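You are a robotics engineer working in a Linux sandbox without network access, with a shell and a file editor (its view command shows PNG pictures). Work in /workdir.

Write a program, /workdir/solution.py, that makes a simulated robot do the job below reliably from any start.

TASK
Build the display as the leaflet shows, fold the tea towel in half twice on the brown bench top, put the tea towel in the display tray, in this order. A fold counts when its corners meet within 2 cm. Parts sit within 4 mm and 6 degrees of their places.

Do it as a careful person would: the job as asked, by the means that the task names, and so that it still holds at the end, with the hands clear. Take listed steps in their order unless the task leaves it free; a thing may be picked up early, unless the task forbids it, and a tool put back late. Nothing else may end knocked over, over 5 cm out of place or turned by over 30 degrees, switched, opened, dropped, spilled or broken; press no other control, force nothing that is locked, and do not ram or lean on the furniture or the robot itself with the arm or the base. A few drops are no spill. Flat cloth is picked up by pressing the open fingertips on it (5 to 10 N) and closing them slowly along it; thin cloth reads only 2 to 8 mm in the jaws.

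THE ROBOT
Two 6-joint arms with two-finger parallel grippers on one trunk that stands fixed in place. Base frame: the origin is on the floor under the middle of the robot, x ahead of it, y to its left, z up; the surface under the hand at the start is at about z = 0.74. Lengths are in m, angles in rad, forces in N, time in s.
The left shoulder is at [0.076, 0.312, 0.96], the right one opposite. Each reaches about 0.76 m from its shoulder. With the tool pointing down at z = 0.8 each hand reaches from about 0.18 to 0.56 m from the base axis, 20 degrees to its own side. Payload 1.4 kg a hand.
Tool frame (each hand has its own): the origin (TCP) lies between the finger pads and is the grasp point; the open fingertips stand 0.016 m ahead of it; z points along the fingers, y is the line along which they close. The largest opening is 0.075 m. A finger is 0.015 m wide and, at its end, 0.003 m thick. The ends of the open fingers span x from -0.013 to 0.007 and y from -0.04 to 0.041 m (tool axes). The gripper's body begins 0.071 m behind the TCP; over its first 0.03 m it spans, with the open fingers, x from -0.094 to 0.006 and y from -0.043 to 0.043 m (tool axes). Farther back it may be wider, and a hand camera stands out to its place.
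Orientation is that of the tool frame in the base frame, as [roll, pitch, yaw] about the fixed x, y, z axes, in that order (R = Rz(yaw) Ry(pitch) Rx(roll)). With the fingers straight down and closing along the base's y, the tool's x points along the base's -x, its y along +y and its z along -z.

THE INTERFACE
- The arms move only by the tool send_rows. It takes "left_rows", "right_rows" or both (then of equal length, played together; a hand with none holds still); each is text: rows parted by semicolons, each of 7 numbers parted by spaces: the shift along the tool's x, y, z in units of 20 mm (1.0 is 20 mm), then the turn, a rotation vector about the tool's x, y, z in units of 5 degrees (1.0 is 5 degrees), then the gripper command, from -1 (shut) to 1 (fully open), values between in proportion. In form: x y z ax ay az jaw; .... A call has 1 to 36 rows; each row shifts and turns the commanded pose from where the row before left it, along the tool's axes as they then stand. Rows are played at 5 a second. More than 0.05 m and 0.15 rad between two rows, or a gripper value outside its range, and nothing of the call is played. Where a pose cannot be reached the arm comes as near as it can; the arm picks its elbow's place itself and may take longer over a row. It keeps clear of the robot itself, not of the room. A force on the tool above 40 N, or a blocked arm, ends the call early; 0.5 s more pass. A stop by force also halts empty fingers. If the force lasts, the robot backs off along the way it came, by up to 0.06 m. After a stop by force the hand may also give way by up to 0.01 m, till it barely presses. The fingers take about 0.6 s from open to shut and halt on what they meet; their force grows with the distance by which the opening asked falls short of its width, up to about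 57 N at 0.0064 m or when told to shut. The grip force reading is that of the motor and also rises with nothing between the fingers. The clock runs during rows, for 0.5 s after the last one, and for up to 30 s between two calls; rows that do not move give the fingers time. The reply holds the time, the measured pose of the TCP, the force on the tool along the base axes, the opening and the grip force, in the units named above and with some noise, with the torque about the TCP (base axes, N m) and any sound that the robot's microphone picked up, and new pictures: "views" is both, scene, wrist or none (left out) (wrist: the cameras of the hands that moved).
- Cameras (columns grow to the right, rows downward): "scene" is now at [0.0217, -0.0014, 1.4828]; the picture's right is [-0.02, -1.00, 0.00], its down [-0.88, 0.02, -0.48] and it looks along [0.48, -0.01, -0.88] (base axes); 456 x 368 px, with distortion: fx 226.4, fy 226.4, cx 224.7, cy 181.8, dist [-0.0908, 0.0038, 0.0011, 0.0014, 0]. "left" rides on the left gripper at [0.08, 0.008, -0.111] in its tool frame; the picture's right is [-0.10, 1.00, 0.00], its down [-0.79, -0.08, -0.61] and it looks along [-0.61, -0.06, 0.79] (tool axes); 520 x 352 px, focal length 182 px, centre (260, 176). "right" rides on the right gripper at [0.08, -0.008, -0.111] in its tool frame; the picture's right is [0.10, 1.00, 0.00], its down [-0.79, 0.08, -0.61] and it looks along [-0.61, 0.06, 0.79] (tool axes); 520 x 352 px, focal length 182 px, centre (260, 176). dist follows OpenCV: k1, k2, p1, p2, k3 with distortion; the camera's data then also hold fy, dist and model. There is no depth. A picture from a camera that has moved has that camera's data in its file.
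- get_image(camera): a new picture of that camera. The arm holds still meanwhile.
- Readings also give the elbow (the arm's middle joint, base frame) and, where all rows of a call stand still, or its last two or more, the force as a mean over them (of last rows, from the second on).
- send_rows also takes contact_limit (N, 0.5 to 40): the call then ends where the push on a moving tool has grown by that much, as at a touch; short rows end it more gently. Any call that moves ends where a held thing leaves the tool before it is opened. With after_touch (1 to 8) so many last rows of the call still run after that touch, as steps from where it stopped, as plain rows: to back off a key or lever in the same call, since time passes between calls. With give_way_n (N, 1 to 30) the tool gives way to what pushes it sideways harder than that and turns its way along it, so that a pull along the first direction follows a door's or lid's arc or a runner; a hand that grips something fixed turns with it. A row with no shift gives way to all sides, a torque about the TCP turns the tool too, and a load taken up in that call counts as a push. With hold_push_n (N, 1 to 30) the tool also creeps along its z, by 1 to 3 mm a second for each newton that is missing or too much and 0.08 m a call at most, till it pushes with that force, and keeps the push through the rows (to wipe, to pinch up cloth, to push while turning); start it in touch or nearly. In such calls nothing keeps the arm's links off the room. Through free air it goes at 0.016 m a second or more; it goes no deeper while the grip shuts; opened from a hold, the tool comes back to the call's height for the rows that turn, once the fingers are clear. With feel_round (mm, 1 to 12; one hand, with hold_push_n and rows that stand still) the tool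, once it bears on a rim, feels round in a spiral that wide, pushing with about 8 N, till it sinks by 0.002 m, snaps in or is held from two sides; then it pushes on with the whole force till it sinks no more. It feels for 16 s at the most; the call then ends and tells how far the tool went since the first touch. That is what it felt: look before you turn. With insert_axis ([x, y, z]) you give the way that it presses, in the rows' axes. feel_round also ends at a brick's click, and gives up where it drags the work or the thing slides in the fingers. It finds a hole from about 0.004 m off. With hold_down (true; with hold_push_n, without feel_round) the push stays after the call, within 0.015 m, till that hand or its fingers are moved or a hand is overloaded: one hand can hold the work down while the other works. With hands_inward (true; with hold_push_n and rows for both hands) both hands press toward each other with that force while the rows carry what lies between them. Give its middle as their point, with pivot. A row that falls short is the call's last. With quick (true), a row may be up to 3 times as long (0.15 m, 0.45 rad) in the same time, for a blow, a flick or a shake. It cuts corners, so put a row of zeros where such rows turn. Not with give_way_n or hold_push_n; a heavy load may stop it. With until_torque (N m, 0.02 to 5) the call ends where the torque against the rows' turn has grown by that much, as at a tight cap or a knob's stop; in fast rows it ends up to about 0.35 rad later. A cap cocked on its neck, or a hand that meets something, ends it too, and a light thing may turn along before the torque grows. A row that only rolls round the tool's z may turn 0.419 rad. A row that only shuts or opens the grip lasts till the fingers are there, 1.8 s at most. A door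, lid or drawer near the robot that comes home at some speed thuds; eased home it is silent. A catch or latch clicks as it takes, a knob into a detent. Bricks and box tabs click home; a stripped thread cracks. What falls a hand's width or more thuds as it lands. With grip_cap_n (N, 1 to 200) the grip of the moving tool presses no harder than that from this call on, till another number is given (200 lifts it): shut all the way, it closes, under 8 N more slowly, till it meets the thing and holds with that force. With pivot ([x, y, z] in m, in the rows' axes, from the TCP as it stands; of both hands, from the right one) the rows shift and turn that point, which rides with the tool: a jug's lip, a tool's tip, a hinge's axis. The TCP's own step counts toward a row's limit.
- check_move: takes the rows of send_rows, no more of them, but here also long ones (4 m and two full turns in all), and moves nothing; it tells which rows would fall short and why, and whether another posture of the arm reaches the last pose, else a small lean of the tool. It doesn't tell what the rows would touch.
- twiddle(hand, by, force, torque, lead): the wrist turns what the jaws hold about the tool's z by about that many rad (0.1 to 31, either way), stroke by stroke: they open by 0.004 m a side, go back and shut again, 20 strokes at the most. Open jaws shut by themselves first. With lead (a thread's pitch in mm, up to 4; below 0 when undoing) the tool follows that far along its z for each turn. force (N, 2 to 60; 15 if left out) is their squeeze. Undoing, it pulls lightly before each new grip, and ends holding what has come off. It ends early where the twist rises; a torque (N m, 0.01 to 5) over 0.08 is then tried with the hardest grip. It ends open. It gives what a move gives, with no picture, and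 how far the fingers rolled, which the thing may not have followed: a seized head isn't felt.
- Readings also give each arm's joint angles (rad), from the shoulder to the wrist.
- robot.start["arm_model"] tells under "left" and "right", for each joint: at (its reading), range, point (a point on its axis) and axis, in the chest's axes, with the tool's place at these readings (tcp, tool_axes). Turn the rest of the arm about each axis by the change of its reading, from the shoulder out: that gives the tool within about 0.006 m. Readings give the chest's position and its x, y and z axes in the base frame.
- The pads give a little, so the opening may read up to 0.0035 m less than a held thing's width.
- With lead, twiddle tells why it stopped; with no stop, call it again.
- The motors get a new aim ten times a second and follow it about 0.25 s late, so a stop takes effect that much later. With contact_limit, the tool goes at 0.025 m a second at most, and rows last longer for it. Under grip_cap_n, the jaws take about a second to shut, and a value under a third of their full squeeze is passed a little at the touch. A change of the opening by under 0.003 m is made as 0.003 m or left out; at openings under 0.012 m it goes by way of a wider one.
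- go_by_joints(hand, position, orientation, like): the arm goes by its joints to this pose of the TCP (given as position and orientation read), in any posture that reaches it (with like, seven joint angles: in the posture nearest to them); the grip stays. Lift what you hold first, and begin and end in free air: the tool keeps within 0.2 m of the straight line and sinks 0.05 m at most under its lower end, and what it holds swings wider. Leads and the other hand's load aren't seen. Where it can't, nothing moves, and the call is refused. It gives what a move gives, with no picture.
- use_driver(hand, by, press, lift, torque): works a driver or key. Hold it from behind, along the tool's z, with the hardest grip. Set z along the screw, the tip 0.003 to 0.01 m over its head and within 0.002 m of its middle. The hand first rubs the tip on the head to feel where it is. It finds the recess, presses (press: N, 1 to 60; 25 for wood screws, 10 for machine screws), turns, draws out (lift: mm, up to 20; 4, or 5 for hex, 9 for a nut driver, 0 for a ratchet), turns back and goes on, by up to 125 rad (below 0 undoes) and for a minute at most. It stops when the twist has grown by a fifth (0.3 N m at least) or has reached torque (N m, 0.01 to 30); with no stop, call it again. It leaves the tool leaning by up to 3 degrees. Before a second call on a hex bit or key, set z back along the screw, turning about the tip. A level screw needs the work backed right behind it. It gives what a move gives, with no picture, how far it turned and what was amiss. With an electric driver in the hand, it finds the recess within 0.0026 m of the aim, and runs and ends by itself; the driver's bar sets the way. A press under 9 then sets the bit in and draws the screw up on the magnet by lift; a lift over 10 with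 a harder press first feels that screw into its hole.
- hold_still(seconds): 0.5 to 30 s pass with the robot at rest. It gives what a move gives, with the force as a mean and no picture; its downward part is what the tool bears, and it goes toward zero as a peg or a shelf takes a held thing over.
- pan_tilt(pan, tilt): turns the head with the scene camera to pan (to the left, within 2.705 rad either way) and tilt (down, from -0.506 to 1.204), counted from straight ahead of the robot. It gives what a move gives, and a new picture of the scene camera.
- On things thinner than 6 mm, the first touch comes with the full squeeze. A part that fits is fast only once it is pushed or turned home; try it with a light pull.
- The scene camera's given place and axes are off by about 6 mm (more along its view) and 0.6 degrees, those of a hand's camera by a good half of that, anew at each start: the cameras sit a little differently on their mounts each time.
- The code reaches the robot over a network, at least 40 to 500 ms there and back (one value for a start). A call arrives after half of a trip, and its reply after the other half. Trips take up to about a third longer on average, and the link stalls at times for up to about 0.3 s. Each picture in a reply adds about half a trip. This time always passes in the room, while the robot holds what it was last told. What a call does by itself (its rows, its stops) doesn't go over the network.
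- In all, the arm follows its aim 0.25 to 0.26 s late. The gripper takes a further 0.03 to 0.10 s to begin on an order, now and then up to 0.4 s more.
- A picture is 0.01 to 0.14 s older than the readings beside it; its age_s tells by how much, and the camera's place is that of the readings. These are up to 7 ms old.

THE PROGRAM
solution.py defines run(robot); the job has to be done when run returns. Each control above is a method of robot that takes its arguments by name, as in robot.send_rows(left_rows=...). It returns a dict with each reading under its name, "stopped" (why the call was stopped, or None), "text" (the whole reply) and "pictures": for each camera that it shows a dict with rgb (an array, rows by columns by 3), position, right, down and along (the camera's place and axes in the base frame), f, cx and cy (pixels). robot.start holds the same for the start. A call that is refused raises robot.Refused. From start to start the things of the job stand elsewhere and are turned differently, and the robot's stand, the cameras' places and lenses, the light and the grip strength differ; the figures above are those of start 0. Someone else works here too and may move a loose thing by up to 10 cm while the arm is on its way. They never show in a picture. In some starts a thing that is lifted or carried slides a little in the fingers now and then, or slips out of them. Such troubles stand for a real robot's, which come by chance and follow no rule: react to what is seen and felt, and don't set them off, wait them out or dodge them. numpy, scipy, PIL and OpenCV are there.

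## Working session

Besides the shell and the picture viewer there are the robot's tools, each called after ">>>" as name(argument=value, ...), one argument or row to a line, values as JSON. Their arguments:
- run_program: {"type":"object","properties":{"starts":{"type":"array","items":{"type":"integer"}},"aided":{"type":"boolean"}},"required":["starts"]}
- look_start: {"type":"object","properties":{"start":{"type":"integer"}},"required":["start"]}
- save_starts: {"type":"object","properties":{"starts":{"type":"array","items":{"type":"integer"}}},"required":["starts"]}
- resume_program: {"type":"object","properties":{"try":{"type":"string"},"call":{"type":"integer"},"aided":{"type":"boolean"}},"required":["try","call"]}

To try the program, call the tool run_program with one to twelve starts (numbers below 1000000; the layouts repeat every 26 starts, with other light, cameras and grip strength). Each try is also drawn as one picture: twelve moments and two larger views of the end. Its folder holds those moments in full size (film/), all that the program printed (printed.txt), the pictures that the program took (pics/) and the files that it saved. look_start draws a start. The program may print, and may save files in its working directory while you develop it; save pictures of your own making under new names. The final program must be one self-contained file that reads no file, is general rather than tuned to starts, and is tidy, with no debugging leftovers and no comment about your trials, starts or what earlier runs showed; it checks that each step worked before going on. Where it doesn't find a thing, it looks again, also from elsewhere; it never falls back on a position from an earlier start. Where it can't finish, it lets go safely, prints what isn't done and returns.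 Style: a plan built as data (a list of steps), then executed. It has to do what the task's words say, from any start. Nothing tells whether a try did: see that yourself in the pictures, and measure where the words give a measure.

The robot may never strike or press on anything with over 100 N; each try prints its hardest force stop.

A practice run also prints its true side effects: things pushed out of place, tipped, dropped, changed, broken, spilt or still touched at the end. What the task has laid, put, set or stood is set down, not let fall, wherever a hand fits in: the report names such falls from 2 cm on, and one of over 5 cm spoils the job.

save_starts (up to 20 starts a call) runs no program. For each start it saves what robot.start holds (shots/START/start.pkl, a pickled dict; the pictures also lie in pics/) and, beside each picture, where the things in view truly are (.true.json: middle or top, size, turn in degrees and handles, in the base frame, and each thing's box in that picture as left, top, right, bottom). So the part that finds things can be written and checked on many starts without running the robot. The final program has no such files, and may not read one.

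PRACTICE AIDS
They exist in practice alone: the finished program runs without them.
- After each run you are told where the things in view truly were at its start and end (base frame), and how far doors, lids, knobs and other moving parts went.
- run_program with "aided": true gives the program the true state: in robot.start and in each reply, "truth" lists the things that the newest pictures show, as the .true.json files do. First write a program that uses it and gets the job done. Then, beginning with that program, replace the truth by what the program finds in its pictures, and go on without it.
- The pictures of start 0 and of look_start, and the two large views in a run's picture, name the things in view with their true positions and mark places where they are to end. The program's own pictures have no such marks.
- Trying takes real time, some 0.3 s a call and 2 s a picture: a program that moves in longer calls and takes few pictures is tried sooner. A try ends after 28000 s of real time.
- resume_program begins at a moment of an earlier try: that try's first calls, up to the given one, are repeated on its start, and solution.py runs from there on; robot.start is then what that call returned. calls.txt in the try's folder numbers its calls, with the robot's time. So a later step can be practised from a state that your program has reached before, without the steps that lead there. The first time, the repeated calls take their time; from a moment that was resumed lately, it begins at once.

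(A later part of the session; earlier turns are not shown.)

View /workdir/v/a.png

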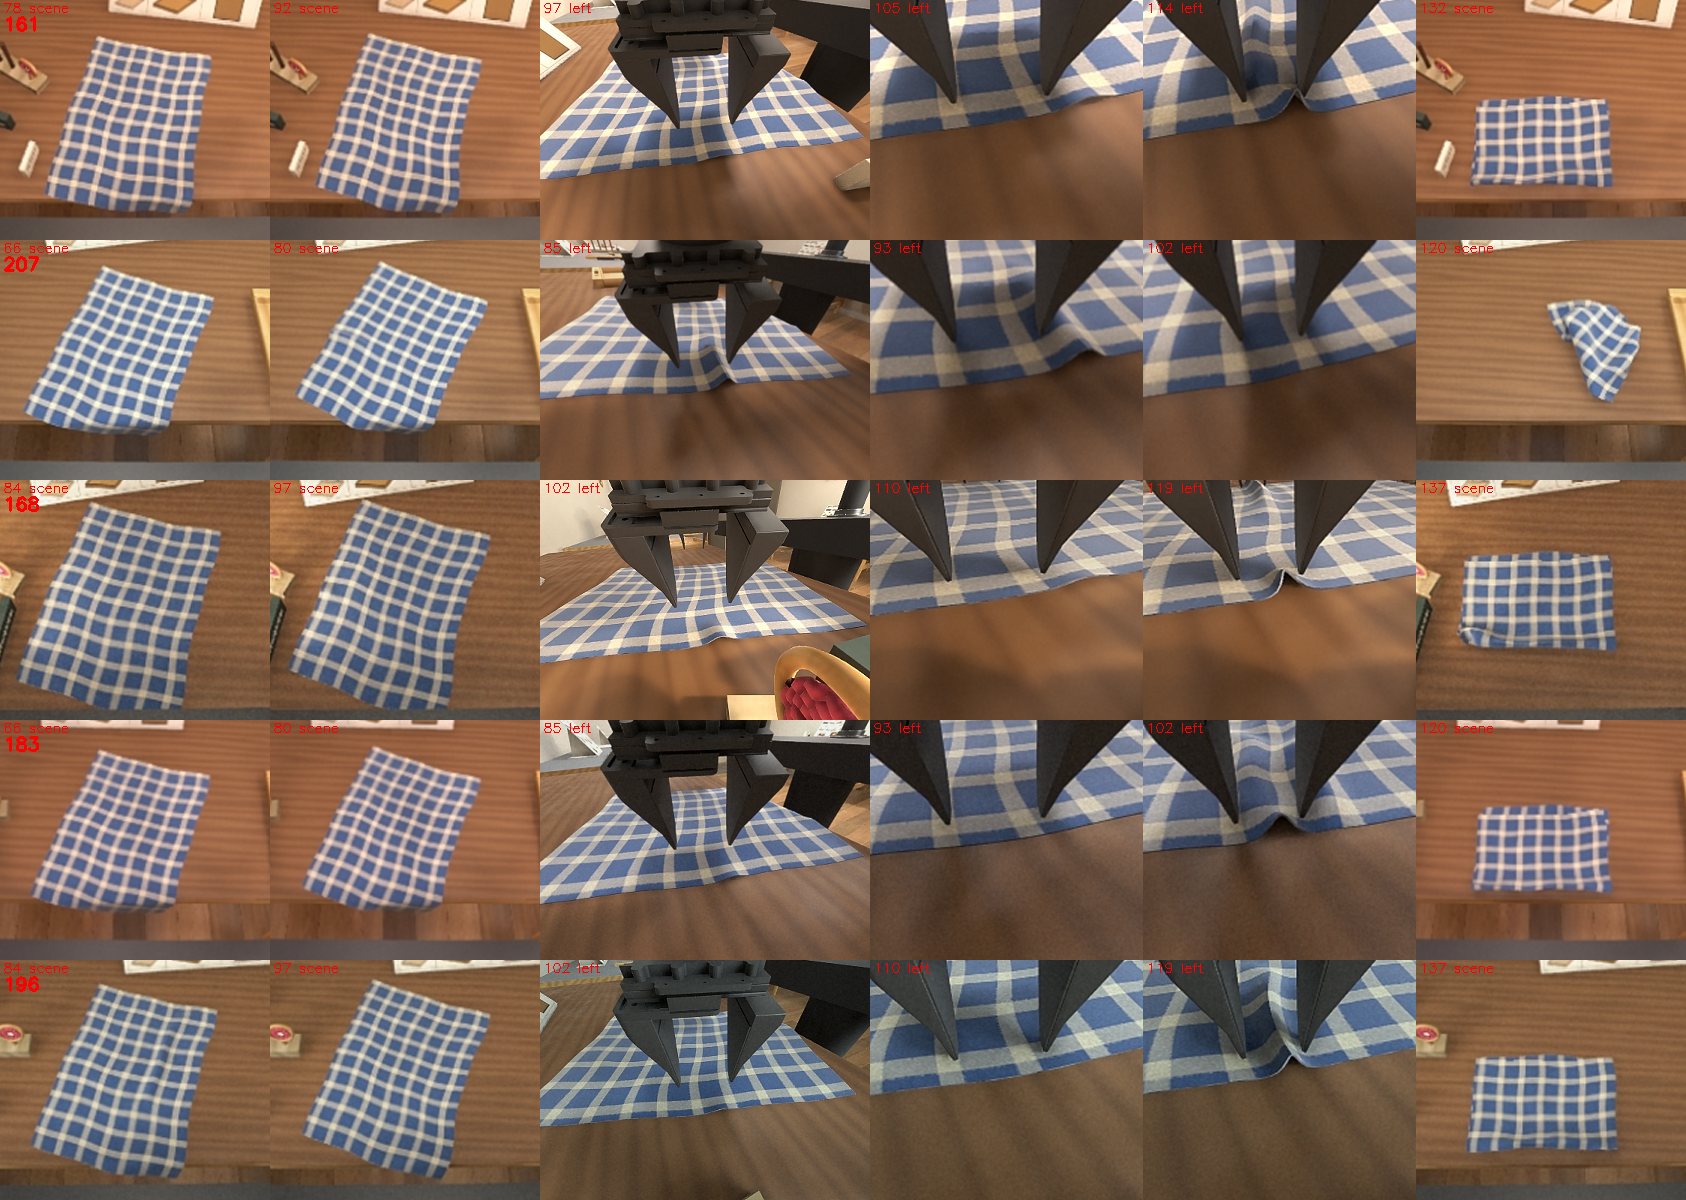

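```bash
cd /workdir && wc -l src/*.py && cat src/o_towel.py
```

```text
   137 src/a_kin.py
   109 src/c_solid.py
   110 src/d_view.py
   125 src/e_belief.py
    89 src/f_shapes.py
   113 src/g_match.py
   222 src/h_rig.py
   346 src/i_world.py
   146 src/j_moves.py
   144 src/k_survey.py
    57 src/l_grasps.py
   144 src/m_hands.py
   361 src/n_display.py
   394 src/o_towel.py
    87 src/z_main.py
  2584 total


TRAY_MIDDLE, TRAY_FLOOR = -0.012, 0.005
TIPS = np.array([0, 0, 0.017])
PAR = dict(opening=0.052, force=8.0, sweep=0.125, inset=0.014, off=0.012, drag=5.0, pull=0.002, carry=0.055, loose=0.012, spine=0.02, tension=0.008, tension2=0.0, over=3,
           force2=11.0, opening2=0.052, pace=0.006, clear=0.04, swing=0.6, leans=((0.6, 0.6), (0.3, 0.6)), leans2=((0.85, 1.1), (0.6, 0.85), (0.6, 0.6), (0.3, 0.6)), reach=0.004, pull2=0.002, tilt=0.45,
           stack=0.002, roll=0.15, force3=10.0, stroke=0.03, light=3.0, release=0.04, aside=0.0,
           skew=-0.016, skew2=0.0, shift=0.0015, shift2=0.0, lift=0.075, gap=0.05)
TILTS = (0, -0.2, 0.15, -0.4, 0.3, 0.45, 0.58, 0.68, 0.75)


def touch_pose(along, heading, tilt):
    """A tool pose with the fingertips on the y axis of a frame on the bench."""
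    return pose([0, along, 0.001 + 0.005 * abs(np.sin(tilt))], tool_axes(heading, tilt)) @ pose(-TIPS)


def footprint(T, size, height=0.01):
    return [(box(*size, 0, height), T)]


def shutting(opening):
    return [*np.arange(opening - PAR["pace"], 0.012, -PAR["pace"]), 0.0, 0.0]


def strip_shifts(before, after, closed):
    """How far along x the cloth has moved between two strips, outside either finger, as the jaws closed so far."""
    inward, shifts = np.arange(-8, closed / 0.0005 + 1, dtype=int), []
    for span, steps in ((np.arange(70, 145), inward), (np.arange(256, 331), -inward)):
        misses = [np.nanvar(after[:, span] - before[:, span - k]) for k in steps]
        shifts.append(steps[np.nanargmin(misses)] * 0.0005)
    return np.array(shifts)


class Fold:
    """Lifting the towel along its middle and laying it down behind that line. The crease's frame has its y along the
    line and its x toward the robot. For each end of the line, `insets` tells how far inside the towel the fingertips
    stand. Once the towel is doubled, its lower ply is caught by the margin that shows at the loose end."""

    def __init__(self, towel, goal, lean, swing, sweep, doubled):
        self.turn = min((rz(0), rz(np.pi)), key=lambda turn: (towel.T[:3, :3] @ turn)[0, 0])
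        self.crease, self.goal, self.lean, self.sweep = towel.T @ pose(R=self.turn), goal, lean, sweep
        self.depth, self.width = towel.size / (2, 1)
        self.loose = -doubled
        self.insets = {end: {0: PAR["inset"], 1: PAR["loose"], -1: PAR["spine"]}[end * self.loose] for end in (1, -1)}
        self.opening, self.pull, self.tension = [PAR[key + "2" * doubled] for key in ("opening", "pull", "tension")]
        self.force = (PAR["force"], PAR["force2" if doubled else "force"])
        self.skew, self.shift = PAR["skew" + "2" * doubled], PAR["shift" + "2" * doubled]
        tail = self.depth - self.opening / 2
        self.lift = tail + PAR["clear"]
        self.landing = [(-tail - sweep, self.lift, swing), (-tail - sweep, tail + 0.018, swing),
                        (0.025 - tail, tail - 0.015, swing), (-0.03, 0.05, swing)]

    @property
    def ends(self):
        """For each end of the crease, how far out the fingertips go and how they are best tilted."""
        return {end: (self.width / 2 - inset - 0.004, PAR["tilt"] * (end == self.loose)) for end, inset in self.insets.items()}

    @property
    def ground(self):
        """The part of the bench that the cloth passes over as it is laid."""
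        return footprint(self.goal @ pose([-(self.depth + self.sweep - 0.04) / 2, 0, 0]), (self.depth + self.sweep - 0.02, self.width), 0.15)

    @property
    def result(self):
        return Outline(self.goal @ pose([-self.depth / 2, 0, 0], rz(-np.pi / 2)), (self.width, self.depth))

    def hand(self, S, G):
        """The pose of a hand that holds at G, with the crease at S. Only the hand at the loose end leans far."""
        return S @ pose(R=ry(min(0, PAR["swing"] + np.arcsin(S[2, 0])) * (G[1, 3] * self.loose < 0))) @ G

    def hands(self, touches):
        return {side: self.crease @ G for side, G in touches.items()}

    def legs(self):
        """The crease's way from where it is pinched to where it is laid."""
        stops = [(self.crease, 0.008), (shifted(self.crease, UP * 0.03), 0.014),
                 (self.crease @ pose(UP * self.lift, ry(self.landing[0][2])), 0.02),
                 *((self.goal @ pose([x, 0, z], ry(lean)), 0.012) for x, z, lean in self.landing),
                 (self.goal @ pose([0, 0, 0.004 + 0.02 * self.lean], ry(self.lean)), 0)]
        return [line(A, B, stride, 0.08) for (A, stride), (B, _) in zip(stops, stops[1:])]

    def frames(self):
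        return [self.crease] + [S for leg in self.legs() for S in leg[::-3][::-1]]

    def mark(self, world, view, y):
        """How far along x the towel's middle line, along which a stripe has its edge, lies from the crease at y."""
        seen = world.stripe(view, self.crease @ pose([0, y, 0]))
        stripe = world.stripes[0] * self.turn[0, 0] * STRIPE / 2
        return None if seen is None else (seen - stripe + CHECK / 2) % CHECK - CHECK / 2 - self.skew * y - self.shift


class Stow:
    """Drawing the folded towel over the tray's end wall by the side with its first crease, at which all plies hang
    together. One finger pins them while the other turns their ends up against it. The frames have their origin at
    the pin and their x the way that the towel goes."""

    def __init__(self, towel, tray, tilt, lean):
        self.flap, self.grip, self.lean = PAR["carry"] - PAR["off"], touch_pose(0, np.pi / 2, tilt), lean
        ahead = towel.size[0] / 2 - self.flap
        self.pin = towel.T @ pose([-ahead, PAR["aside"], 0], rz(np.pi))
        self.goal = tray @ pose([PAR["aside"], TRAY_MIDDLE + 0.005 + ahead, TRAY_FLOOR], rz(np.pi / 2))
        self.result = Outline(self.goal @ pose([-ahead, 0, 0], rz(np.pi)), towel.size)

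    def hand(self, S, width):
        """The hand's pose with the pin at S and the outer finger a little lower."""
        roll = np.arcsin(PAR["stack"] / max(width, PAR["stack"] / np.sin(PAR["roll"])))
        return S @ pose(R=ry(roll)) @ pose([width / 2, 0, 0]) @ self.grip

    def way(self):
        stops = [self.pin, shifted(self.pin, UP * PAR["lift"]), self.goal @ pose([-0.13, 0, PAR["lift"] - 0.01], ry(self.lean / 2)),
                 self.goal @ pose([-0.02, 0, 0.02], ry(self.lean)), self.goal @ pose(UP * 0.003, ry(self.lean))]
        return [line(A, B, 0.009, 0.08) for A, B in zip(stops, stops[1:])]


class Folder(Builder):
    """Folds the towel by lifting it along its middle and laying it down to one side."""

    folds, cloth_held = 0, False

    def view_towel(self):
        for side in SIDE:
            self.park(side)
        view = self.world.picture("scene")
        if not self.world.find_towel(view):
            raise Trouble("the towel is not to be seen")
        if not self.folds:
            self.world.read_stripes(view)

    def hand_clear(self, side, T, width):
        """Whether a hand that works on the towel keeps off the other things."""
        tall = self.others(self.world.tray) + BEAM
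        return (self.fits(side, T, tall, 0.012, 0, width=width)
                and self.fits(side, T, self.world.tray.solids + BENCH, 0.003, 0, width=width / 3))

    def touches(self, frames, ends, headings, width, hand=np.matmul):
        """How both hands best follow these frames: their poses there. `ends` gives, for each end of y, how far out
        the fingertips go and the best tilt; `width` is the jaws' at the start and at the end."""
        way, choices, widths = np.sign(frames[0][1, 1] + frames[-1][1, 1]), [], [width] * 3 + [width / 3] * len(frames)
        for side, s in SIDE.items():
            arm, rated, (out, best) = self.arm[side], [], ends[-s * way]
            for G, tilt in [(touch_pose(-s * way * out, s * way * heading, tilt), tilt) for heading in headings for tilt in TILTS
                            if not best or abs(tilt - best) < 0.16]:
                poses = [hand(S, G) for S in frames[:1] + frames]
                poses[:0] = shifted(poses[0], UP * 0.05), drawn_back(poses[-1], 0.05)
                if all(clearance(hand_solids(side, T, 0.0), BEAM, 0.012) >= 0.012 * self.care for T in poses[:-7:-1]) and all(
                        arm.ease(T) > 0.08 * self.care for T in poses):
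                    rated.append((min(0.3, *map(arm.ease, poses)) - (0.4 + 2 * best) * abs(tilt - best), G, poses))
            if not rated:
                return None
            choices.append(rated)

        @cache
        def clear(k, j):
            return all(self.hand_clear(list(SIDE)[k], T, w) for T, w in zip(choices[k][j][2], widths))

        for (i, left), (j, right) in sorted(product(*map(enumerate, choices)), key=lambda pair: -pair[0][1][0] - pair[1][1][0]):
            arms = ([arm.solids(arm.solve(T), w) for arm, T in zip(self.arm.values(), pair)] for *pair, w in zip(left[2], right[2], widths))
            if all(clearance(*pair) > 0.012 + 0.008 * self.care for pair in arms) and clear(0, i) and clear(1, j):
                return {"left": left[1], "right": right[1]}
        return None

    def best_of(self, options, what):
        """The first of the options, in order of cost, for which a way is found."""
        options = sorted(options, key=lambda option: option[0])
        for self.care in (1.0, 0.4):
            for _, plan, *arguments in options:
                found = plan(*arguments)
                if found:
                    return (*arguments, found)
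        raise Trouble(f"no way to {what}")

    def others(self, *left_out):
        return [s for thing in self.world.things if thing not in left_out for s in thing.solids]

    def plan_fold(self, fold):
        if clearance(fold.ground, self.others()) >= 0.02 * self.care:
            return self.touches(fold.frames(), fold.ends, [np.pi / 2], fold.opening, fold.hand)

    def hover(self, poses, width):
        self.rig.set_jaws({side: width for side in poses})
        for side, T in poses.items():
            self.go(side, shifted(T, UP * 0.05))
        if self.world.towel_moved(self.world.picture("scene")):
            raise Trouble("the towel is not where it was")

    def edge_miss(self, view, fold, G, height=0.002):
        """How far along the crease the fingertips at G have to go to stand rightly inside the towel's edge."""
        end = np.sign(G[1, 3])
        frame, out = fold.crease @ pose(UP * height, rz(np.pi * (end < 0))), end * apply(G, FINGERTIP * (1, 0, 1))[1]
        x, y, _ = apply(inv(frame), self.world.cloth_edge(view, frame, 0.055, out + fold.insets[end])).T
        if len(x) < 10:
            return 0.0
        edge, inset = np.polyval(np.polyfit(x, y, 2), np.array([-0.5, 0.5]) * fold.opening).min(), fold.insets[end]
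        stripe = self.world.stripe(view, frame @ pose([0, edge - 0.025, -0.002], rz(-np.pi / 2)), CHECK / 2)
        if end == fold.loose and stripe is not None:
            inset = max(0.003, 0.025 + stripe - STRIPE / 2 - PAR["reach"])
            self.note("i%.0f" % (inset * 1000))
        return end * max(edge - inset - out, -0.03)

    def aim_pinch(self, fold, touches):
        """Moves the crease onto what the hands' cameras show of the towel, and the hands to its ends."""
        views = {side: self.world.picture(side) for side in SIDE}
        ys = [apply(G, TIPS)[1] * 0.85 for G in touches.values()]
        marks = [fold.mark(self.world, views[side], y) for side, y in zip(touches, ys)]
        self.note(marks)
        if None not in marks:
            marks[np.argmax(np.abs(marks))] -= CHECK * round((marks[0] - marks[1]) / CHECK) * (1, -1)[np.argmax(np.abs(marks))]
            slope, shift = np.polyfit(ys, marks, 1)
            fold.crease = fold.crease @ pose([shift, 0, 0], rz(-slope))
        for side, G in touches.items():
            touches[side] = shifted(G, Y_AXIS * self.edge_miss(views[side], fold, G))

    def find_margin(self, fold, touches):
        """Presses the fingertips on the towel, and sets those at its loose end anew till they stand on the margin."""
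        frame = fold.crease
        for _ in range(3):
            self.bear_down({side: [T] * 3 for side, T in fold.hands(touches).items()}, fold.force)
            G = inv(frame) @ self.arm["left"].tool
            miss = self.edge_miss(self.world.picture("left"), fold, G, apply(G, FINGERTIP * (1, 0, 1))[2] - 0.001)
            self.note(miss)
            if abs(miss) < 0.0025:
                return
            self.rig.follow({"left": [shifted(frame @ touches["left"], UP * z) for z in (0.004, 0.012)]}, free=False)
            touches["left"] = shifted(touches["left"], Y_AXIS * miss)
            self.come_down({"left": frame @ touches["left"]})

    def come_down(self, poses):
        above = {side: shifted(T, UP * 0.015) for side, T in poses.items()}
        self.rig.follow({side: line(self.arm[side].tool, T, 0.012) for side, T in above.items()})
        self.rig.settle(above, 0.001, 3)
        self.rig.follow({side: [shifted(T, UP * z) for z in (0.01, 0.006, 0.003)] for side, T in poses.items()}, free=False)

    def bear_down(self, paths, force, ramp=True, **options):
        force = dict(zip(SIDE, np.ones(2) * force))
        return self.rig.track({side: [self.arm[side].pressing(T, apply(T, TIPS), -UP * force[side] * min(1, (k + 1) / 3 if ramp else 1))
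                                      for k, T in enumerate(poses)] for side, poses in paths.items()}, free=False, **options)

    def lift_off(self, sides=SIDE, **options):
        self.rig.follow({side: line(self.arm[side].tool, drawn_back(self.arm[side].tool, 0.06), 0.01) for side in sides},
                        free=False, **options)

    def strip(self, side, fold):
        """What a hand's camera shows of the cloth along the line of its fingertips."""
        tips = apply(inv(fold.crease) @ self.arm[side].tool, FINGERTIP * (1, 0, 1))
        T = fold.crease @ pose([*tips[:2], 0.002], rx(np.pi * (tips[1] > 0)))
        return self.world.cloth_strip(self.world.picture(side), T)

    def check_pinch(self, sides, opening):
        self.note("shut")
        if min(self.arm[side].width for side in sides) < 0.001:
            self.rig.set_jaws(dict.fromkeys(sides, opening), 6)
            self.lift_off(sides)
            raise Trouble("the fingers have not caught the towel")
        self.cloth_held = True

    def pinch(self, fold, touches):
        """Presses the open fingertips on the towel and shuts them step by step. A hand rolls toward a finger that slips."""
        self.bear_down({side: [T] * 4 for side, T in fold.hands(touches).items()}, fold.force)
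        strips, rolls = {side: self.strip(side, fold) for side in SIDE}, np.zeros(2)
        for width in shutting(fold.opening):
            led = {side: pose(Y_AXIS * fold.tension * np.sign(G[1, 3]), ry(roll)) @ G for (side, G), roll in zip(touches.items(), rolls)}
            paths = {side: [T] * 2 for side, T in fold.hands(led).items()}
            any(self.bear_down(paths, fold.force, False, jaws=dict.fromkeys(SIDE, [jaw_for(width)])) for _ in range(3))
            if width > 0.033:
                shifts = [strip_shifts(strip, self.strip(side, fold), fold.opening - width) for side, strip in strips.items()]
                self.note(tuple(shifts))
                rolls = np.clip(10 * np.sum(shifts, 1), -0.07, 0.07)
            self.note("step")
        self.check_pinch(SIDE, fold.opening)

    def lay(self, fold, touches):
        self.hover(fold.hands(touches), fold.opening)
        self.lay_now = fold
        self.aim_pinch(fold, touches)
        self.come_down(fold.hands(touches))
        if fold.loose:
            self.find_margin(fold, touches)
        self.note("down")
        self.pinch(fold, touches)
        grips = {side: shifted(G, Y_AXIS * fold.pull * np.sign(G[1, 3])) for side, G in touches.items()}
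        for k, leg in enumerate(fold.legs()):
            self.rig.follow({side: [fold.hand(S, G) for S in leg] for side, G in grips.items()}, free=False)
            self.note(k)
        self.rig.set_jaws(dict.fromkeys(SIDE, 0.024), 4)
        self.note("open")
        self.cloth_held = False
        self.lift_off(jaws=dict.fromkeys(SIDE, np.linspace(jaw_for(0.024), 1, 8)))
        self.world.towel, self.folds = fold.result, self.folds + 1
        self.world.stripes = self.world.stripes @ fold.turn[:2, :2] @ rz(-np.pi / 2)[:2, :2]

    def note(self, tag):
        pass

    def fold(self):
        """Doubles the towel across the side that points more nearly away from the robot."""
        self.view_towel()
        towel, near = self.world.towel, max(0.27, self.world.front + 0.03)
        options = [(dx + 2 * abs(dy) + 0.5 * abs(yaw) - (lean + swing) / 2 - 6 * sweep, self.plan_fold,
                    Fold(towel, pose([near + dx, dy, BENCH_Z], rz(np.pi + yaw)), lean, swing, sweep, self.folds))
                   for dx, dy, yaw, (lean, swing), sweep in product(np.arange(6 if self.folds else 3) * 0.03, (0, -0.04, 0.04, -0.08, 0.08), (0, -0.25, 0.25),
                                                           PAR["leans" + "2" * self.folds], PAR["sweep"] - np.arange(3) * 0.03)]
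        self.lay(*self.best_of(options, "fold the towel"))

    def plan_turn(self, goal, spot, back=0):
        towel, across = self.world.towel, pose(R=rz(heading_of(spot) - np.pi / 2))
        outlines = [thing.corners for thing in self.world.things if thing.known and not thing.parent]
        path = slide_path(towel.T, goal, Outline(pose(), towel.size).corners, outlines, 0.015 * self.care)
        if all(T[0, 3] - abs(T[0, :2] @ spot) > self.world.front + 0.02 for T in path):
            touches = self.touches([T @ across for T in path[:1] + path[::-4][::-1]], dict.fromkeys((1, -1), (np.hypot(*spot), 0.0)),
                                   np.radians(np.arange(0, 360, 45)), 0.0)
            return touches and (path + path[-2:-2 - back:-1], {side: across @ G for side, G in touches.items()})

    def turn_towel(self, spot, way=None):
        """Slides the towel round under fingertips at a spot and the opposite one, till its long side points this way
        (degrees). The blue end of the flat towel goes to the near side, so that the light one comes to lie on top."""
        self.view_towel()
        towel, front = self.world.towel, self.world.front
        options, (a, b) = [], spot
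        way = 180 * (self.world.stripes[0] > 0) if way is None else way
        for yaw, x, y, back in product((-18, 0, 18), max(0.33, front + towel.size[0] / 2 - 0.08) + np.arange(6) * 0.025,
                                       np.arange(-2, 3) * 0.04, {PAR["over"] * (not self.folds), 0}):
            goal = pose([x, y, BENCH_Z], rz(np.radians(way + yaw)))
            goal = goal @ pose(R=rz(0.06 * back * np.sign((inv(towel.T) @ goal)[1, 0])))
            overhang = max(0, front - Outline(goal, towel.size).corners[:, 0].min())
            half = blend(towel.T, goal, 0.5)
            spot = max(((a, b), (-a, b)), key=lambda spot: abs(half[1, :2] @ spot))
            options.append((2 * overhang + gap(towel.T, goal) @ np.array([0.5, 0.05]) + 0.001 * abs(yaw) + 2 * abs(y) + 4 * max(0, x - 0.43)
                            - 0.1 * back, self.plan_turn, goal, spot, back))
        self.slide_towel(*self.best_of(options, "turn the towel")[-1])

    def slide_towel(self, path, touches):
        self.stroke({side: [T @ G for T in path] for side, G in touches.items()}, PAR["drag"])
        self.world.towel = Outline(path[-1], self.world.towel.size)

    def stroke(self, paths, force):
        """Draws the fingertips along the cloth."""
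        self.hover({side: poses[0] for side, poses in paths.items()}, 0.0)
        self.come_down({side: poses[0] for side, poses in paths.items()})
        self.bear_down({side: poses[:1] * 2 + poses + poses[-1:] for side, poses in paths.items()}, force)
        self.lift_off()

    def smooth_towel(self):
        """Strokes the towel outward across the diagonal along which turning it may have raised a ridge."""
        self.view_towel()
        towel = self.world.towel
        options = [(-a, self.plan_turn, towel.T, (a, 0.11)) for a in (0.14, 0.11, 0.08)]
        touches = self.best_of(options, "smooth the towel")[-1][1]
        self.stroke({side: [towel.T @ shifted(G, unit(apply(G, TIPS) * (1, 1, 0)) * out) for out in np.linspace(-PAR["stroke"], 0, 7)]
                     for side, G in touches.items()}, PAR["light"])

    def fetch_tray(self):
        """Brings the tray's low end up to the folded towel's first crease."""
        self.view_towel()
        towel = self.world.towel
        self.move_tray(towel.T @ pose([-towel.size[0] / 2 - PAR["gap"] - TRAY.corners[:, 1].max(), 0, 0], rz(np.pi / 2)))

    def plan_stow(self, stow):
        first, last = stow.hand(stow.pin, PAR["carry"]), stow.hand(stow.goal @ pose(R=ry(stow.lean)), PAR["release"])
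        stops = [(shifted(first, UP * 0.05), PAR["carry"]), (first, PAR["carry"]), (last, PAR["release"]), (drawn_back(last, 0.06), PAR["release"])]
        stops += [(stow.hand(S, 0.008), 0.008) for leg in stow.way() for S in leg[::-3]]
        return all(self.arm["right"].ease(T) > 0.08 * self.care and self.hand_clear("right", T, width) for T, width in stops)

    def stow_towel(self):
        world, arm = self.world, self.arm["right"]
        self.view_towel()
        self.locate(world.tray)
        options = [(abs(tilt) - 2 * lean, self.plan_stow, Stow(world.towel, world.tray.T, tilt, lean))
                   for tilt, lean in product((0, 0.2, -0.2, 0.4, -0.4), (0, -0.15, -0.3))]
        stow = self.lay_now = self.best_of(options, "lay the towel in the tray")[0]
        self.hover({"right": stow.hand(stow.pin, PAR["carry"])}, PAR["carry"])
        edge = world.cloth_edge(world.picture("right"), stow.pin @ pose(UP * 0.006, rz(-np.pi / 2)), 0.025, stow.flap)
        if len(edge) > 4:
            self.note([np.median(apply(inv(stow.pin), edge)[:, 0]) - stow.flap])
            stow.pin = stow.pin @ pose(X_AXIS * (np.median(apply(inv(stow.pin), edge)[:, 0]) - stow.flap))
        self.come_down({"right": stow.hand(stow.pin, PAR["carry"])})
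        self.bear_down({"right": [stow.hand(stow.pin, PAR["carry"])] * 4}, PAR["force3"])
        self.note("down")
        for width in shutting(PAR["carry"]):
            any(self.bear_down({"right": [stow.hand(stow.pin, width)] * 2}, PAR["force3"], False, jaws={"right": [jaw_for(width)]}) for _ in range(3))
            self.note("step")
        self.check_pinch(["right"], PAR["carry"])
        held = arm.width
        for k, leg in enumerate(stow.way()):
            self.rig.follow({"right": [stow.hand(S, held) for S in leg]}, free=False)
            self.note(k)
        widths = np.linspace(held, PAR["release"], 7)
        self.rig.follow({"right": [stow.hand(leg[-1], width) for width in widths]}, jaws={"right": list(map(jaw_for, widths))}, free=False)
        self.note("open")
        self.cloth_held = False
        self.lift_off(["right"])
        world.towel, self.folds = stow.result, self.folds + 1

    def waiting_place(self):
        return pose([max(0.36, self.world.front + 0.18), self.world.towel.corners[:, 1].min() - 0.27, BENCH_Z], rz(-np.pi / 2))
```

```bash
cd /workdir && cat src/z_main.py && cat exp/full.py && cat mk.py
```

```text
ATTEMPTS = 5


def make_plan(job):
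    world = job.world
    tray, sign = world.tray, world.sign
    holes = [Socket(tray, (x, RAIL_Y, RAIL_Z), POST_DEPTH) for x in (HOLE_X, -HOLE_X)]
    return [
        ("calibrate the hand cameras", job.calibrate_cameras),
        ("find the things", job.survey),
        ("calibrate the left arm", job.calibrate_arm, "left"),
        ("calibrate the right arm", job.calibrate_arm, "right"),
        ("set the tray up for building", lambda: job.move_tray(job.building_place())),
        ("fit the label", job.fit, world.label, Socket(tray, (0, RAIL_Y, RAIL_Z), LABEL_DEPTH)),
        ("fit the first post", job.fit, world.posts[0], holes[0]),
        ("fit the second post", job.fit, world.posts[1], holes[1]),
        ("fit the sign", job.fit, sign, Socket(tray, SIGN_SEAT + UP * SIGN_DEPTH, SIGN_DEPTH)),
        ("fit the hoop", job.fit, world.hoop, Socket(sign, (0, 0, 0.05), HOOP_DEPTH)),
        ("set the display straight", job.true_up, True),
        ("slide the tray aside", lambda: job.move_tray(job.waiting_place())),
        ("turn the towel", job.turn_towel, (0.11, 0.11)),
        ("smooth the towel", job.smooth_towel),
        ("fold the towel once", job.fold),
        ("turn the doubled towel", job.turn_towel, (0.11, 0.06), 180),
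        ("fold the towel again", job.fold),
        ("fetch the tray", job.fetch_tray),
        ("lay the towel in the tray", job.stow_towel),
        ("check the display", job.true_up),
        ("take the hands away", job.recover),
    ]


class Job(Folder):
    """The whole job, and the ways out of trouble."""

    def recover(self):
        """Lets go of the towel, frees the empty hands from whatever they touch and takes them out of the way."""
        if self.cloth_held:
            self.cloth_held = False
            self.rig.follow({side: line(arm.tool, shifted(arm.tool, UP * min(0, BENCH_Z + 0.05 - arm.tool[2, 3])), 0.01)
                             for side, arm in self.arm.items()}, free=False)
            self.rig.set_jaws(dict.fromkeys(SIDE, 0.04), 4)
        for side, arm in self.arm.items():
            for thing in self.held(side):
                if arm.width < 0.002:
                    thing.lose()
            if not self.held(side) and self.room(side, arm.q, self.obstacles(side)) < 0.015:
                self.let_go(side, min(OPENING, arm.width + 0.02))
        for side in SIDE:
            if not self.held(side):
                self.park(side)
        self.look("scene", self.world.things)

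    def give_up(self):
        """Puts down what the hands still hold."""
        for side in SIDE:
            for thing in self.held(side):
                self.put_down(side, thing)
        self.recover()


def carry_out(job, entry):
    """Tries a step a few times. Returns whether it worked."""
    name, action, *arguments = entry
    for attempt in range(ATTEMPTS):
        try:
            if attempt:
                job.recover()
            job.care = 1.0
            action(*arguments)
            return True
        except Exception as trouble:
            print(f"Trouble when trying to {name}: {trouble}")
    return False


def run(robot):
    job = Job(World(robot))
    plan = make_plan(job)
    for count, entry in enumerate(plan):
        if not carry_out(job, entry):
            carry_out(job, ("let go safely", job.give_up))
            print("Not done:", "; ".join(name for name, *_ in plan[count:]))
            return
    print("The job is done.")
def towel_truth():
    t=[t for t in DEV['spy'].truth if t['name']=='tea towel']
    return (np.array(t[0]['own_corners']),t[0]) if t else (None,None)
def report(job,tag):
    for s in SIDE: job.park(s)
    v=job.world.picture('scene')
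    C,t=towel_truth();o=job.world.towel
    d=lambda a,b:'%d,%d'%tuple((C[a]-C[b])[:2]*1000)
    worst=max(np.linalg.norm(C[a]-C[b]) for a,b in (((0,3),(1,2)) if tag in ('F1','R') else product(range(4),range(4))))
    k=np.argsort(C[:,2]) if tag=='F2' else 0
    print(' ',DEV['spy'].n,tag,'W%d'%(worst*1000),d(0,3),d(1,2),*([d(0,1),d(3,2)] if tag!='F1' else []),'t%d'%(t['top_z']*1000-740),t['lies_open'],*([''.join(map(str,k))] if tag=='F2' else []))
    if tag=='S':
        y=[t for t in DEV['spy'].truth if t['name']=='display tray' and 'top' in t][0]
        P=(np.array(t['corners'])-y['top'])@rz(np.radians(y['yaw']));print('  in tray',(1000*(np.array([.1115,.144])-np.abs(P[:,:2]).max(0))).round())
    return worst
def note(job,tag):
    if isinstance(tag,list): return print(' a',*['-' if m is None else '%.0f'%(m*1000) for m in tag],end='')
    if isinstance(tag,tuple): return PAR.get('strips') and print(' s'+'/'.join('%.0f,%.0f'%tuple(t*1000) for t in tag),end='')
    if isinstance(tag,str) and ',' in tag: return print(' T'+tag,end='')
    if isinstance(tag,str) and tag[0]=='i': return print(' '+tag,end='')
    if isinstance(tag,float): return print(' m%.0f'%(tag*1000),end='')
    if tag=='step' and PAR.get('drift') and job.folds<2: print(' d'+'/'.join('%.0f'%(1000*abs(apply(inv(job.lay_now.crease)@a.tool,TIPS)[1])) for a in job.arm.values()),end='')
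    if tag=='shut': print(' w',*['%.1f'%(a.width*1000) for a in job.arm.values()],'L%.1f s%.0f'%(job.lay_now.lean,1000*getattr(job.lay_now,'sweep',0)),end='')
    if job.folds in PAR.get('watch',()) and tag in PAR.get('tags',('down','shut',2,4,6,'open')):
        for h in SIDE if job.folds<2 else ('right','scene')[:1+(tag in (0,1,2,'open'))]:
            job.world.picture(h);DEV['extra']=None;DEV['notes'].append((job.folds,tag,getattr(job.lay_now,'crease',None),job.lay_now.goal))
Job.note=note
def display_errors():
    tr=DEV['spy'].truth or [];y=[t for t in tr if t['name']=='display tray' and 'centre' in t]
    if not y: return print('  display unseen')
    y=y[0];out=[]
    for t in tr:
        if t['name'] in ('sign post','dark green sign','cream label block','little woven hoop'):
            p=(np.array(t['centre'])-y['centre'])@rz(np.radians(y['yaw']))*1000
            out.append('%s %.0f,%.0f,%.0f %s/%s'%(t['name'].split()[-1][0] if 'label' not in t['name'] else 'l',*p,'' if 'post' in t['name'] else '%.0f'%((t['yaw']-y['yaw']+90)%180-90),t.get('tilt','')))
    print('  D',' | '.join(out))
def experiment(job):
    n=int(re.findall(r'start(\d+)',os.getcwd())[0]);V=CONFIG.get('par',[{}]);PAR.update(V[n//26%len(V)])
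    try:
        for k,entry in enumerate(make_plan(job)):
            if k<DEV['step'] or k>PAR.get('last',CONFIG.get('last',99)) or k in PAR.get('skip',CONFIG.get('skip',())): continue
            DEV['step']=k;dev_save();print('%d:%d'%(k,DEV['spy'].n),end=' ') if k>3 else 0
            if not carry_out(job,entry): break
            tag={14:'F1',16:'F2',18:'S'}.get(k)
            if tag and DEV['spy'].truth and report(job,tag)>0.07: break
            if k in (9,10,20) and job.world.hoop.parent is job.world.sign: job.world.picture('scene');display_errors()
        else: DEV['step']=99;dev_save()
    finally: job.rig.robot.pan_tilt(pan=2.6,tilt=-0.5)
import sys,glob
src=''.join(open(f).read() for f in sorted(glob.glob('/workdir/src/*.py')))
if sys.argv[1:]==['final']: out=src
else:
    cfg=eval('dict(%s)'%' '.join(sys.argv[1:]))
    out=src+'\nCONFIG=%r\n'%cfg+open('/workdir/exp/harness.py').read()+(open('/workdir/exp/%s.py'%cfg['exp']).read() if 'exp' in cfg else '')
compile(out,'s','exec');open('/workdir/solution.py','w').write(out)
```

```bash
cd /workdir && cat t108.py; ls runs | sed 's/_start.*//' | sort | uniq -c | tail -22 | tr '\n' ' '; python3 t108.py 052 053 056
```

```text
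import sys,glob,re
for r in sys.argv[1:]:
    for d in sorted(glob.glob('runs/%s_*'%r)):
        t=open(d+'/printed.txt').read()
        print(d[5:].replace('_start',':'),' | '.join(m.strip() for m in re.findall(r'(?:F1|F2| S) W\d+(?: -?\d+,-?\d+)+ t\d+ [\d.]+(?: [0-3]{4})?',t)))
      8 035      12 036      10 037      12 038       1 039       1 040       1 041       1 042       1 043      12 044      12 045      12 046       1 047      12 048      12 049      12 050      12 051      12 052      12 053       1 054      12 055      12 056 052:260 
052:263 F1 W6 4,-2 4,-1 t17 0.53 | F2 W22 -17,-9 -4,-3 -12,-11 1,-5 t27 0.27 0321
052:265 
052:268 F1 W7 5,-1 4,-1 t18 0.53 | F2 W14 -7,-9 -4,-11 -3,1 0,-1 t38 0.26 0321 | S W235 14,8 9,-4 226,6 221,-6 t43 0.4
052:272 F1 W48 -2,22 -48,9 t39 0.52 | F2 W40 -6,37 8,35 -5,4 9,3 t49 0.27 0321 | S W221 6,-36 -3,-35 220,6 211,7 t49 0.44
052:279 F1 W8 7,4 -5,4 t17 0.52 | F2 W26 -19,-7 -2,10 -16,-18 1,0 t32 0.27 0321 | S W256 19,4 2,-5 253,31 236,21 t43 0.42
052:287 
052:292 F1 W6 4,-2 -2,-3 t18 0.53 | F2 W39 -20,33 -12,15 -3,17 5,-1 t54 0.26 0321 | S W121 -3,-9 -53,-20 116,-31 66,-41 t40 0.25
052:296 F1 W6 -1,-1 -4,-1 t18 0.54 | F2 W31 -18,22 6,27 -22,0 2,5 t36 0.27 0231 | S W192 18,46 -155,51 191,-16 17,-11 t49 0.27
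052:300 
052:308 F1 W23 2,12 -20,9 t35 0.52 | F2 W36 -3,35 6,32 -8,3 1,0 t43 0.26 0321 | S W152 -1,-5 8,-32 141,2 150,-24 t51 0.29
052:311 F1 W6 1,1 -4,2 t18 0.53 | F2 W27 -9,24 9,25 -16,1 2,2 t42 0.28 0321 | S W228 2,-26 0,-9 227,7 225,24 t50 0.42
053:156 F1 W7 4,0 -4,2 t18 0.52 | F2 W26 -9,-7 -3,8 -4,-24 2,-8 t34 0.27 0321 | S W28 -12,-10 -25,-6 12,-19 -1,-14 t48 0.26
053:158 F1 W7 2,1 -4,1 t18 0.53 | F2 W23 -19,-10 -14,4 2,-13 7,1 t34 0.27 0321 | S W30 -24,-18 -16,0 -4,-20 4,-2 t48 0.27
053:161 F1 W41 -1,20 -37,15 t46 0.53 | F2 W65 -27,3 16,43 -44,-46 -1,-6 t49 0.28 0321 | S W55 5,27 8,48 -1,-25 2,-5 t57 0.27
053:166 F1 W6 5,-1 -1,0 t16 0.53 | F2 W11 -8,-1 -2,4 -4,-4 2,1 t35 0.27 0321 | S W14 5,-7 -4,-2 10,-1 1,4 t40 0.25
053:168 F1 W5 5,1 2,1 t16 0.53 | F2 W20 -14,-8 -13,-8 -2,-3 -1,-3 t33 0.27 0321 | S W28 -13,-10 -9,-7 -7,-16 -3,-12 t36 0.27
053:175 F1 W8 0,-1 -5,-2 t19 0.52 | F2 W23 -16,9 -7,11 -3,-6 6,-4 t38 0.28 0321 | S W21 7,11 -4,15 16,-4 5,-1 t51 0.25
053:183 F1 W5 -1,-2 2,0 t28 0.52 | F2 W17 -9,2 4,6 -11,-9 2,-5 t33 0.27 0321 | S W18 1,-3 -6,-1 -2,-15 -9,-12 t35 0.25
053:186 F1 W6 4,-3 -2,-2 t17 0.53 | F2 W21 -19,-9 -1,0 -16,-8 2,1 t31 0.27 0321 | S W16 2,-10 -13,-7 12,-5 -3,-2 t35 0.25
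053:189 F1 W8 3,0 -6,1 t21 0.51 | F2 W16 -8,-2 -4,-10 -3,-4 1,-12 t50 0.25 0321 | S W17 -1,0 -10,-12 5,1 -4,-11 t61 0.19
053:196 F1 W6 4,0 -3,0 t18 0.52 | F2 W15 -11,-3 -1,-1 -6,-9 4,-7 t36 0.27 0321 | S W22 -7,-10 -11,-8 1,-10 -3,-8 t49 0.25
053:202 F1 W19 5,6 -17,7 t29 0.52 | F2 W22 -15,0 -3,10 -10,-18 2,-7 t34 0.27 0321 | S W23 -12,1 11,15 -1,-6 22,7 t48 0.27
053:207 F1 W5 0,1 -2,0 t28 0.51 | F2 W14 -9,-5 -6,-6 -2,-5 1,-6 t19 0.27 0321 | S W15 0,-6 -7,-6 8,-8 1,-8 t41 0.27
056:156 F1 W6 4,1 1,1 t17 0.51 | F2 W34 -10,9 -2,-17 -3,34 5,7 t30 0.27 1203 | S W20 4,-2 -8,1 20,-2 8,1 t34 0.26
056:158 F1 W24 1,12 -20,12 t19 0.53
056:161 F1 W21 0,6 -19,6 t20 0.51 | F2 W22 -13,5 -2,-11 -7,21 4,4 t42 0.27 1230 | S W11 -5,-8 -6,-3 5,-4 4,1 t40 0.26
056:166 F1 W8 8,-2 -3,-1 t16 0.52 | F2 W21 -12,2 -16,0 7,12 3,10 t31 0.28 1230 | S W42 6,-13 -21,9 36,-21 9,1 t34 0.26
056:168 F1 W15 -1,5 -14,5 t31 0.51 | F2 W21 -6,-3 -2,-21 0,17 4,-1 t41 0.27 1230 | S W25 -3,-3 -16,7 19,-15 6,-5 t48 0.26
056:175 F1 W6 2,-3 2,-1 t26 0.52 | F2 W37 -13,9 -1,-1 22,22 34,11 t37 0.27 1230 | S W41 -3,4 -4,13 38,-1 37,8 t69 0.27
056:183 F1 W27 -4,11 -24,11 t19 0.53 | F2 W28 -13,-4 -1,-28 -6,19 6,-5 t38 0.28 1230 | S W21 -11,0 -9,-20 2,9 4,-11 t43 0.28
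056:186 F1 W7 1,0 -4,0 t18 0.53 | F2 W73 3,2 1,-16 -68,20 -70,2 t37 0.25 1230
056:189 F1 W7 0,-3 3,-5 t17 0.53 | F2 W136 -64,96 9,120 14,15 87,39 t40 0.29 0123
056:196 F1 W7 7,1 -5,1 t18 0.52 | F2 W30 -3,-3 -4,-15 4,25 3,13 t43 0.28 1230 | S W20 -8,0 -7,-4 2,16 3,12 t35 0.27
056:202 F1 W6 3,0 -1,0 t17 0.52 | F2 W19 -7,1 -4,-12 3,17 6,4 t39 0.26 1230 | S W24 0,-7 -12,6 20,-13 8,0 t40 0.27
056:207 F1 W182 -29,-47 90,157 t49 0.28
```

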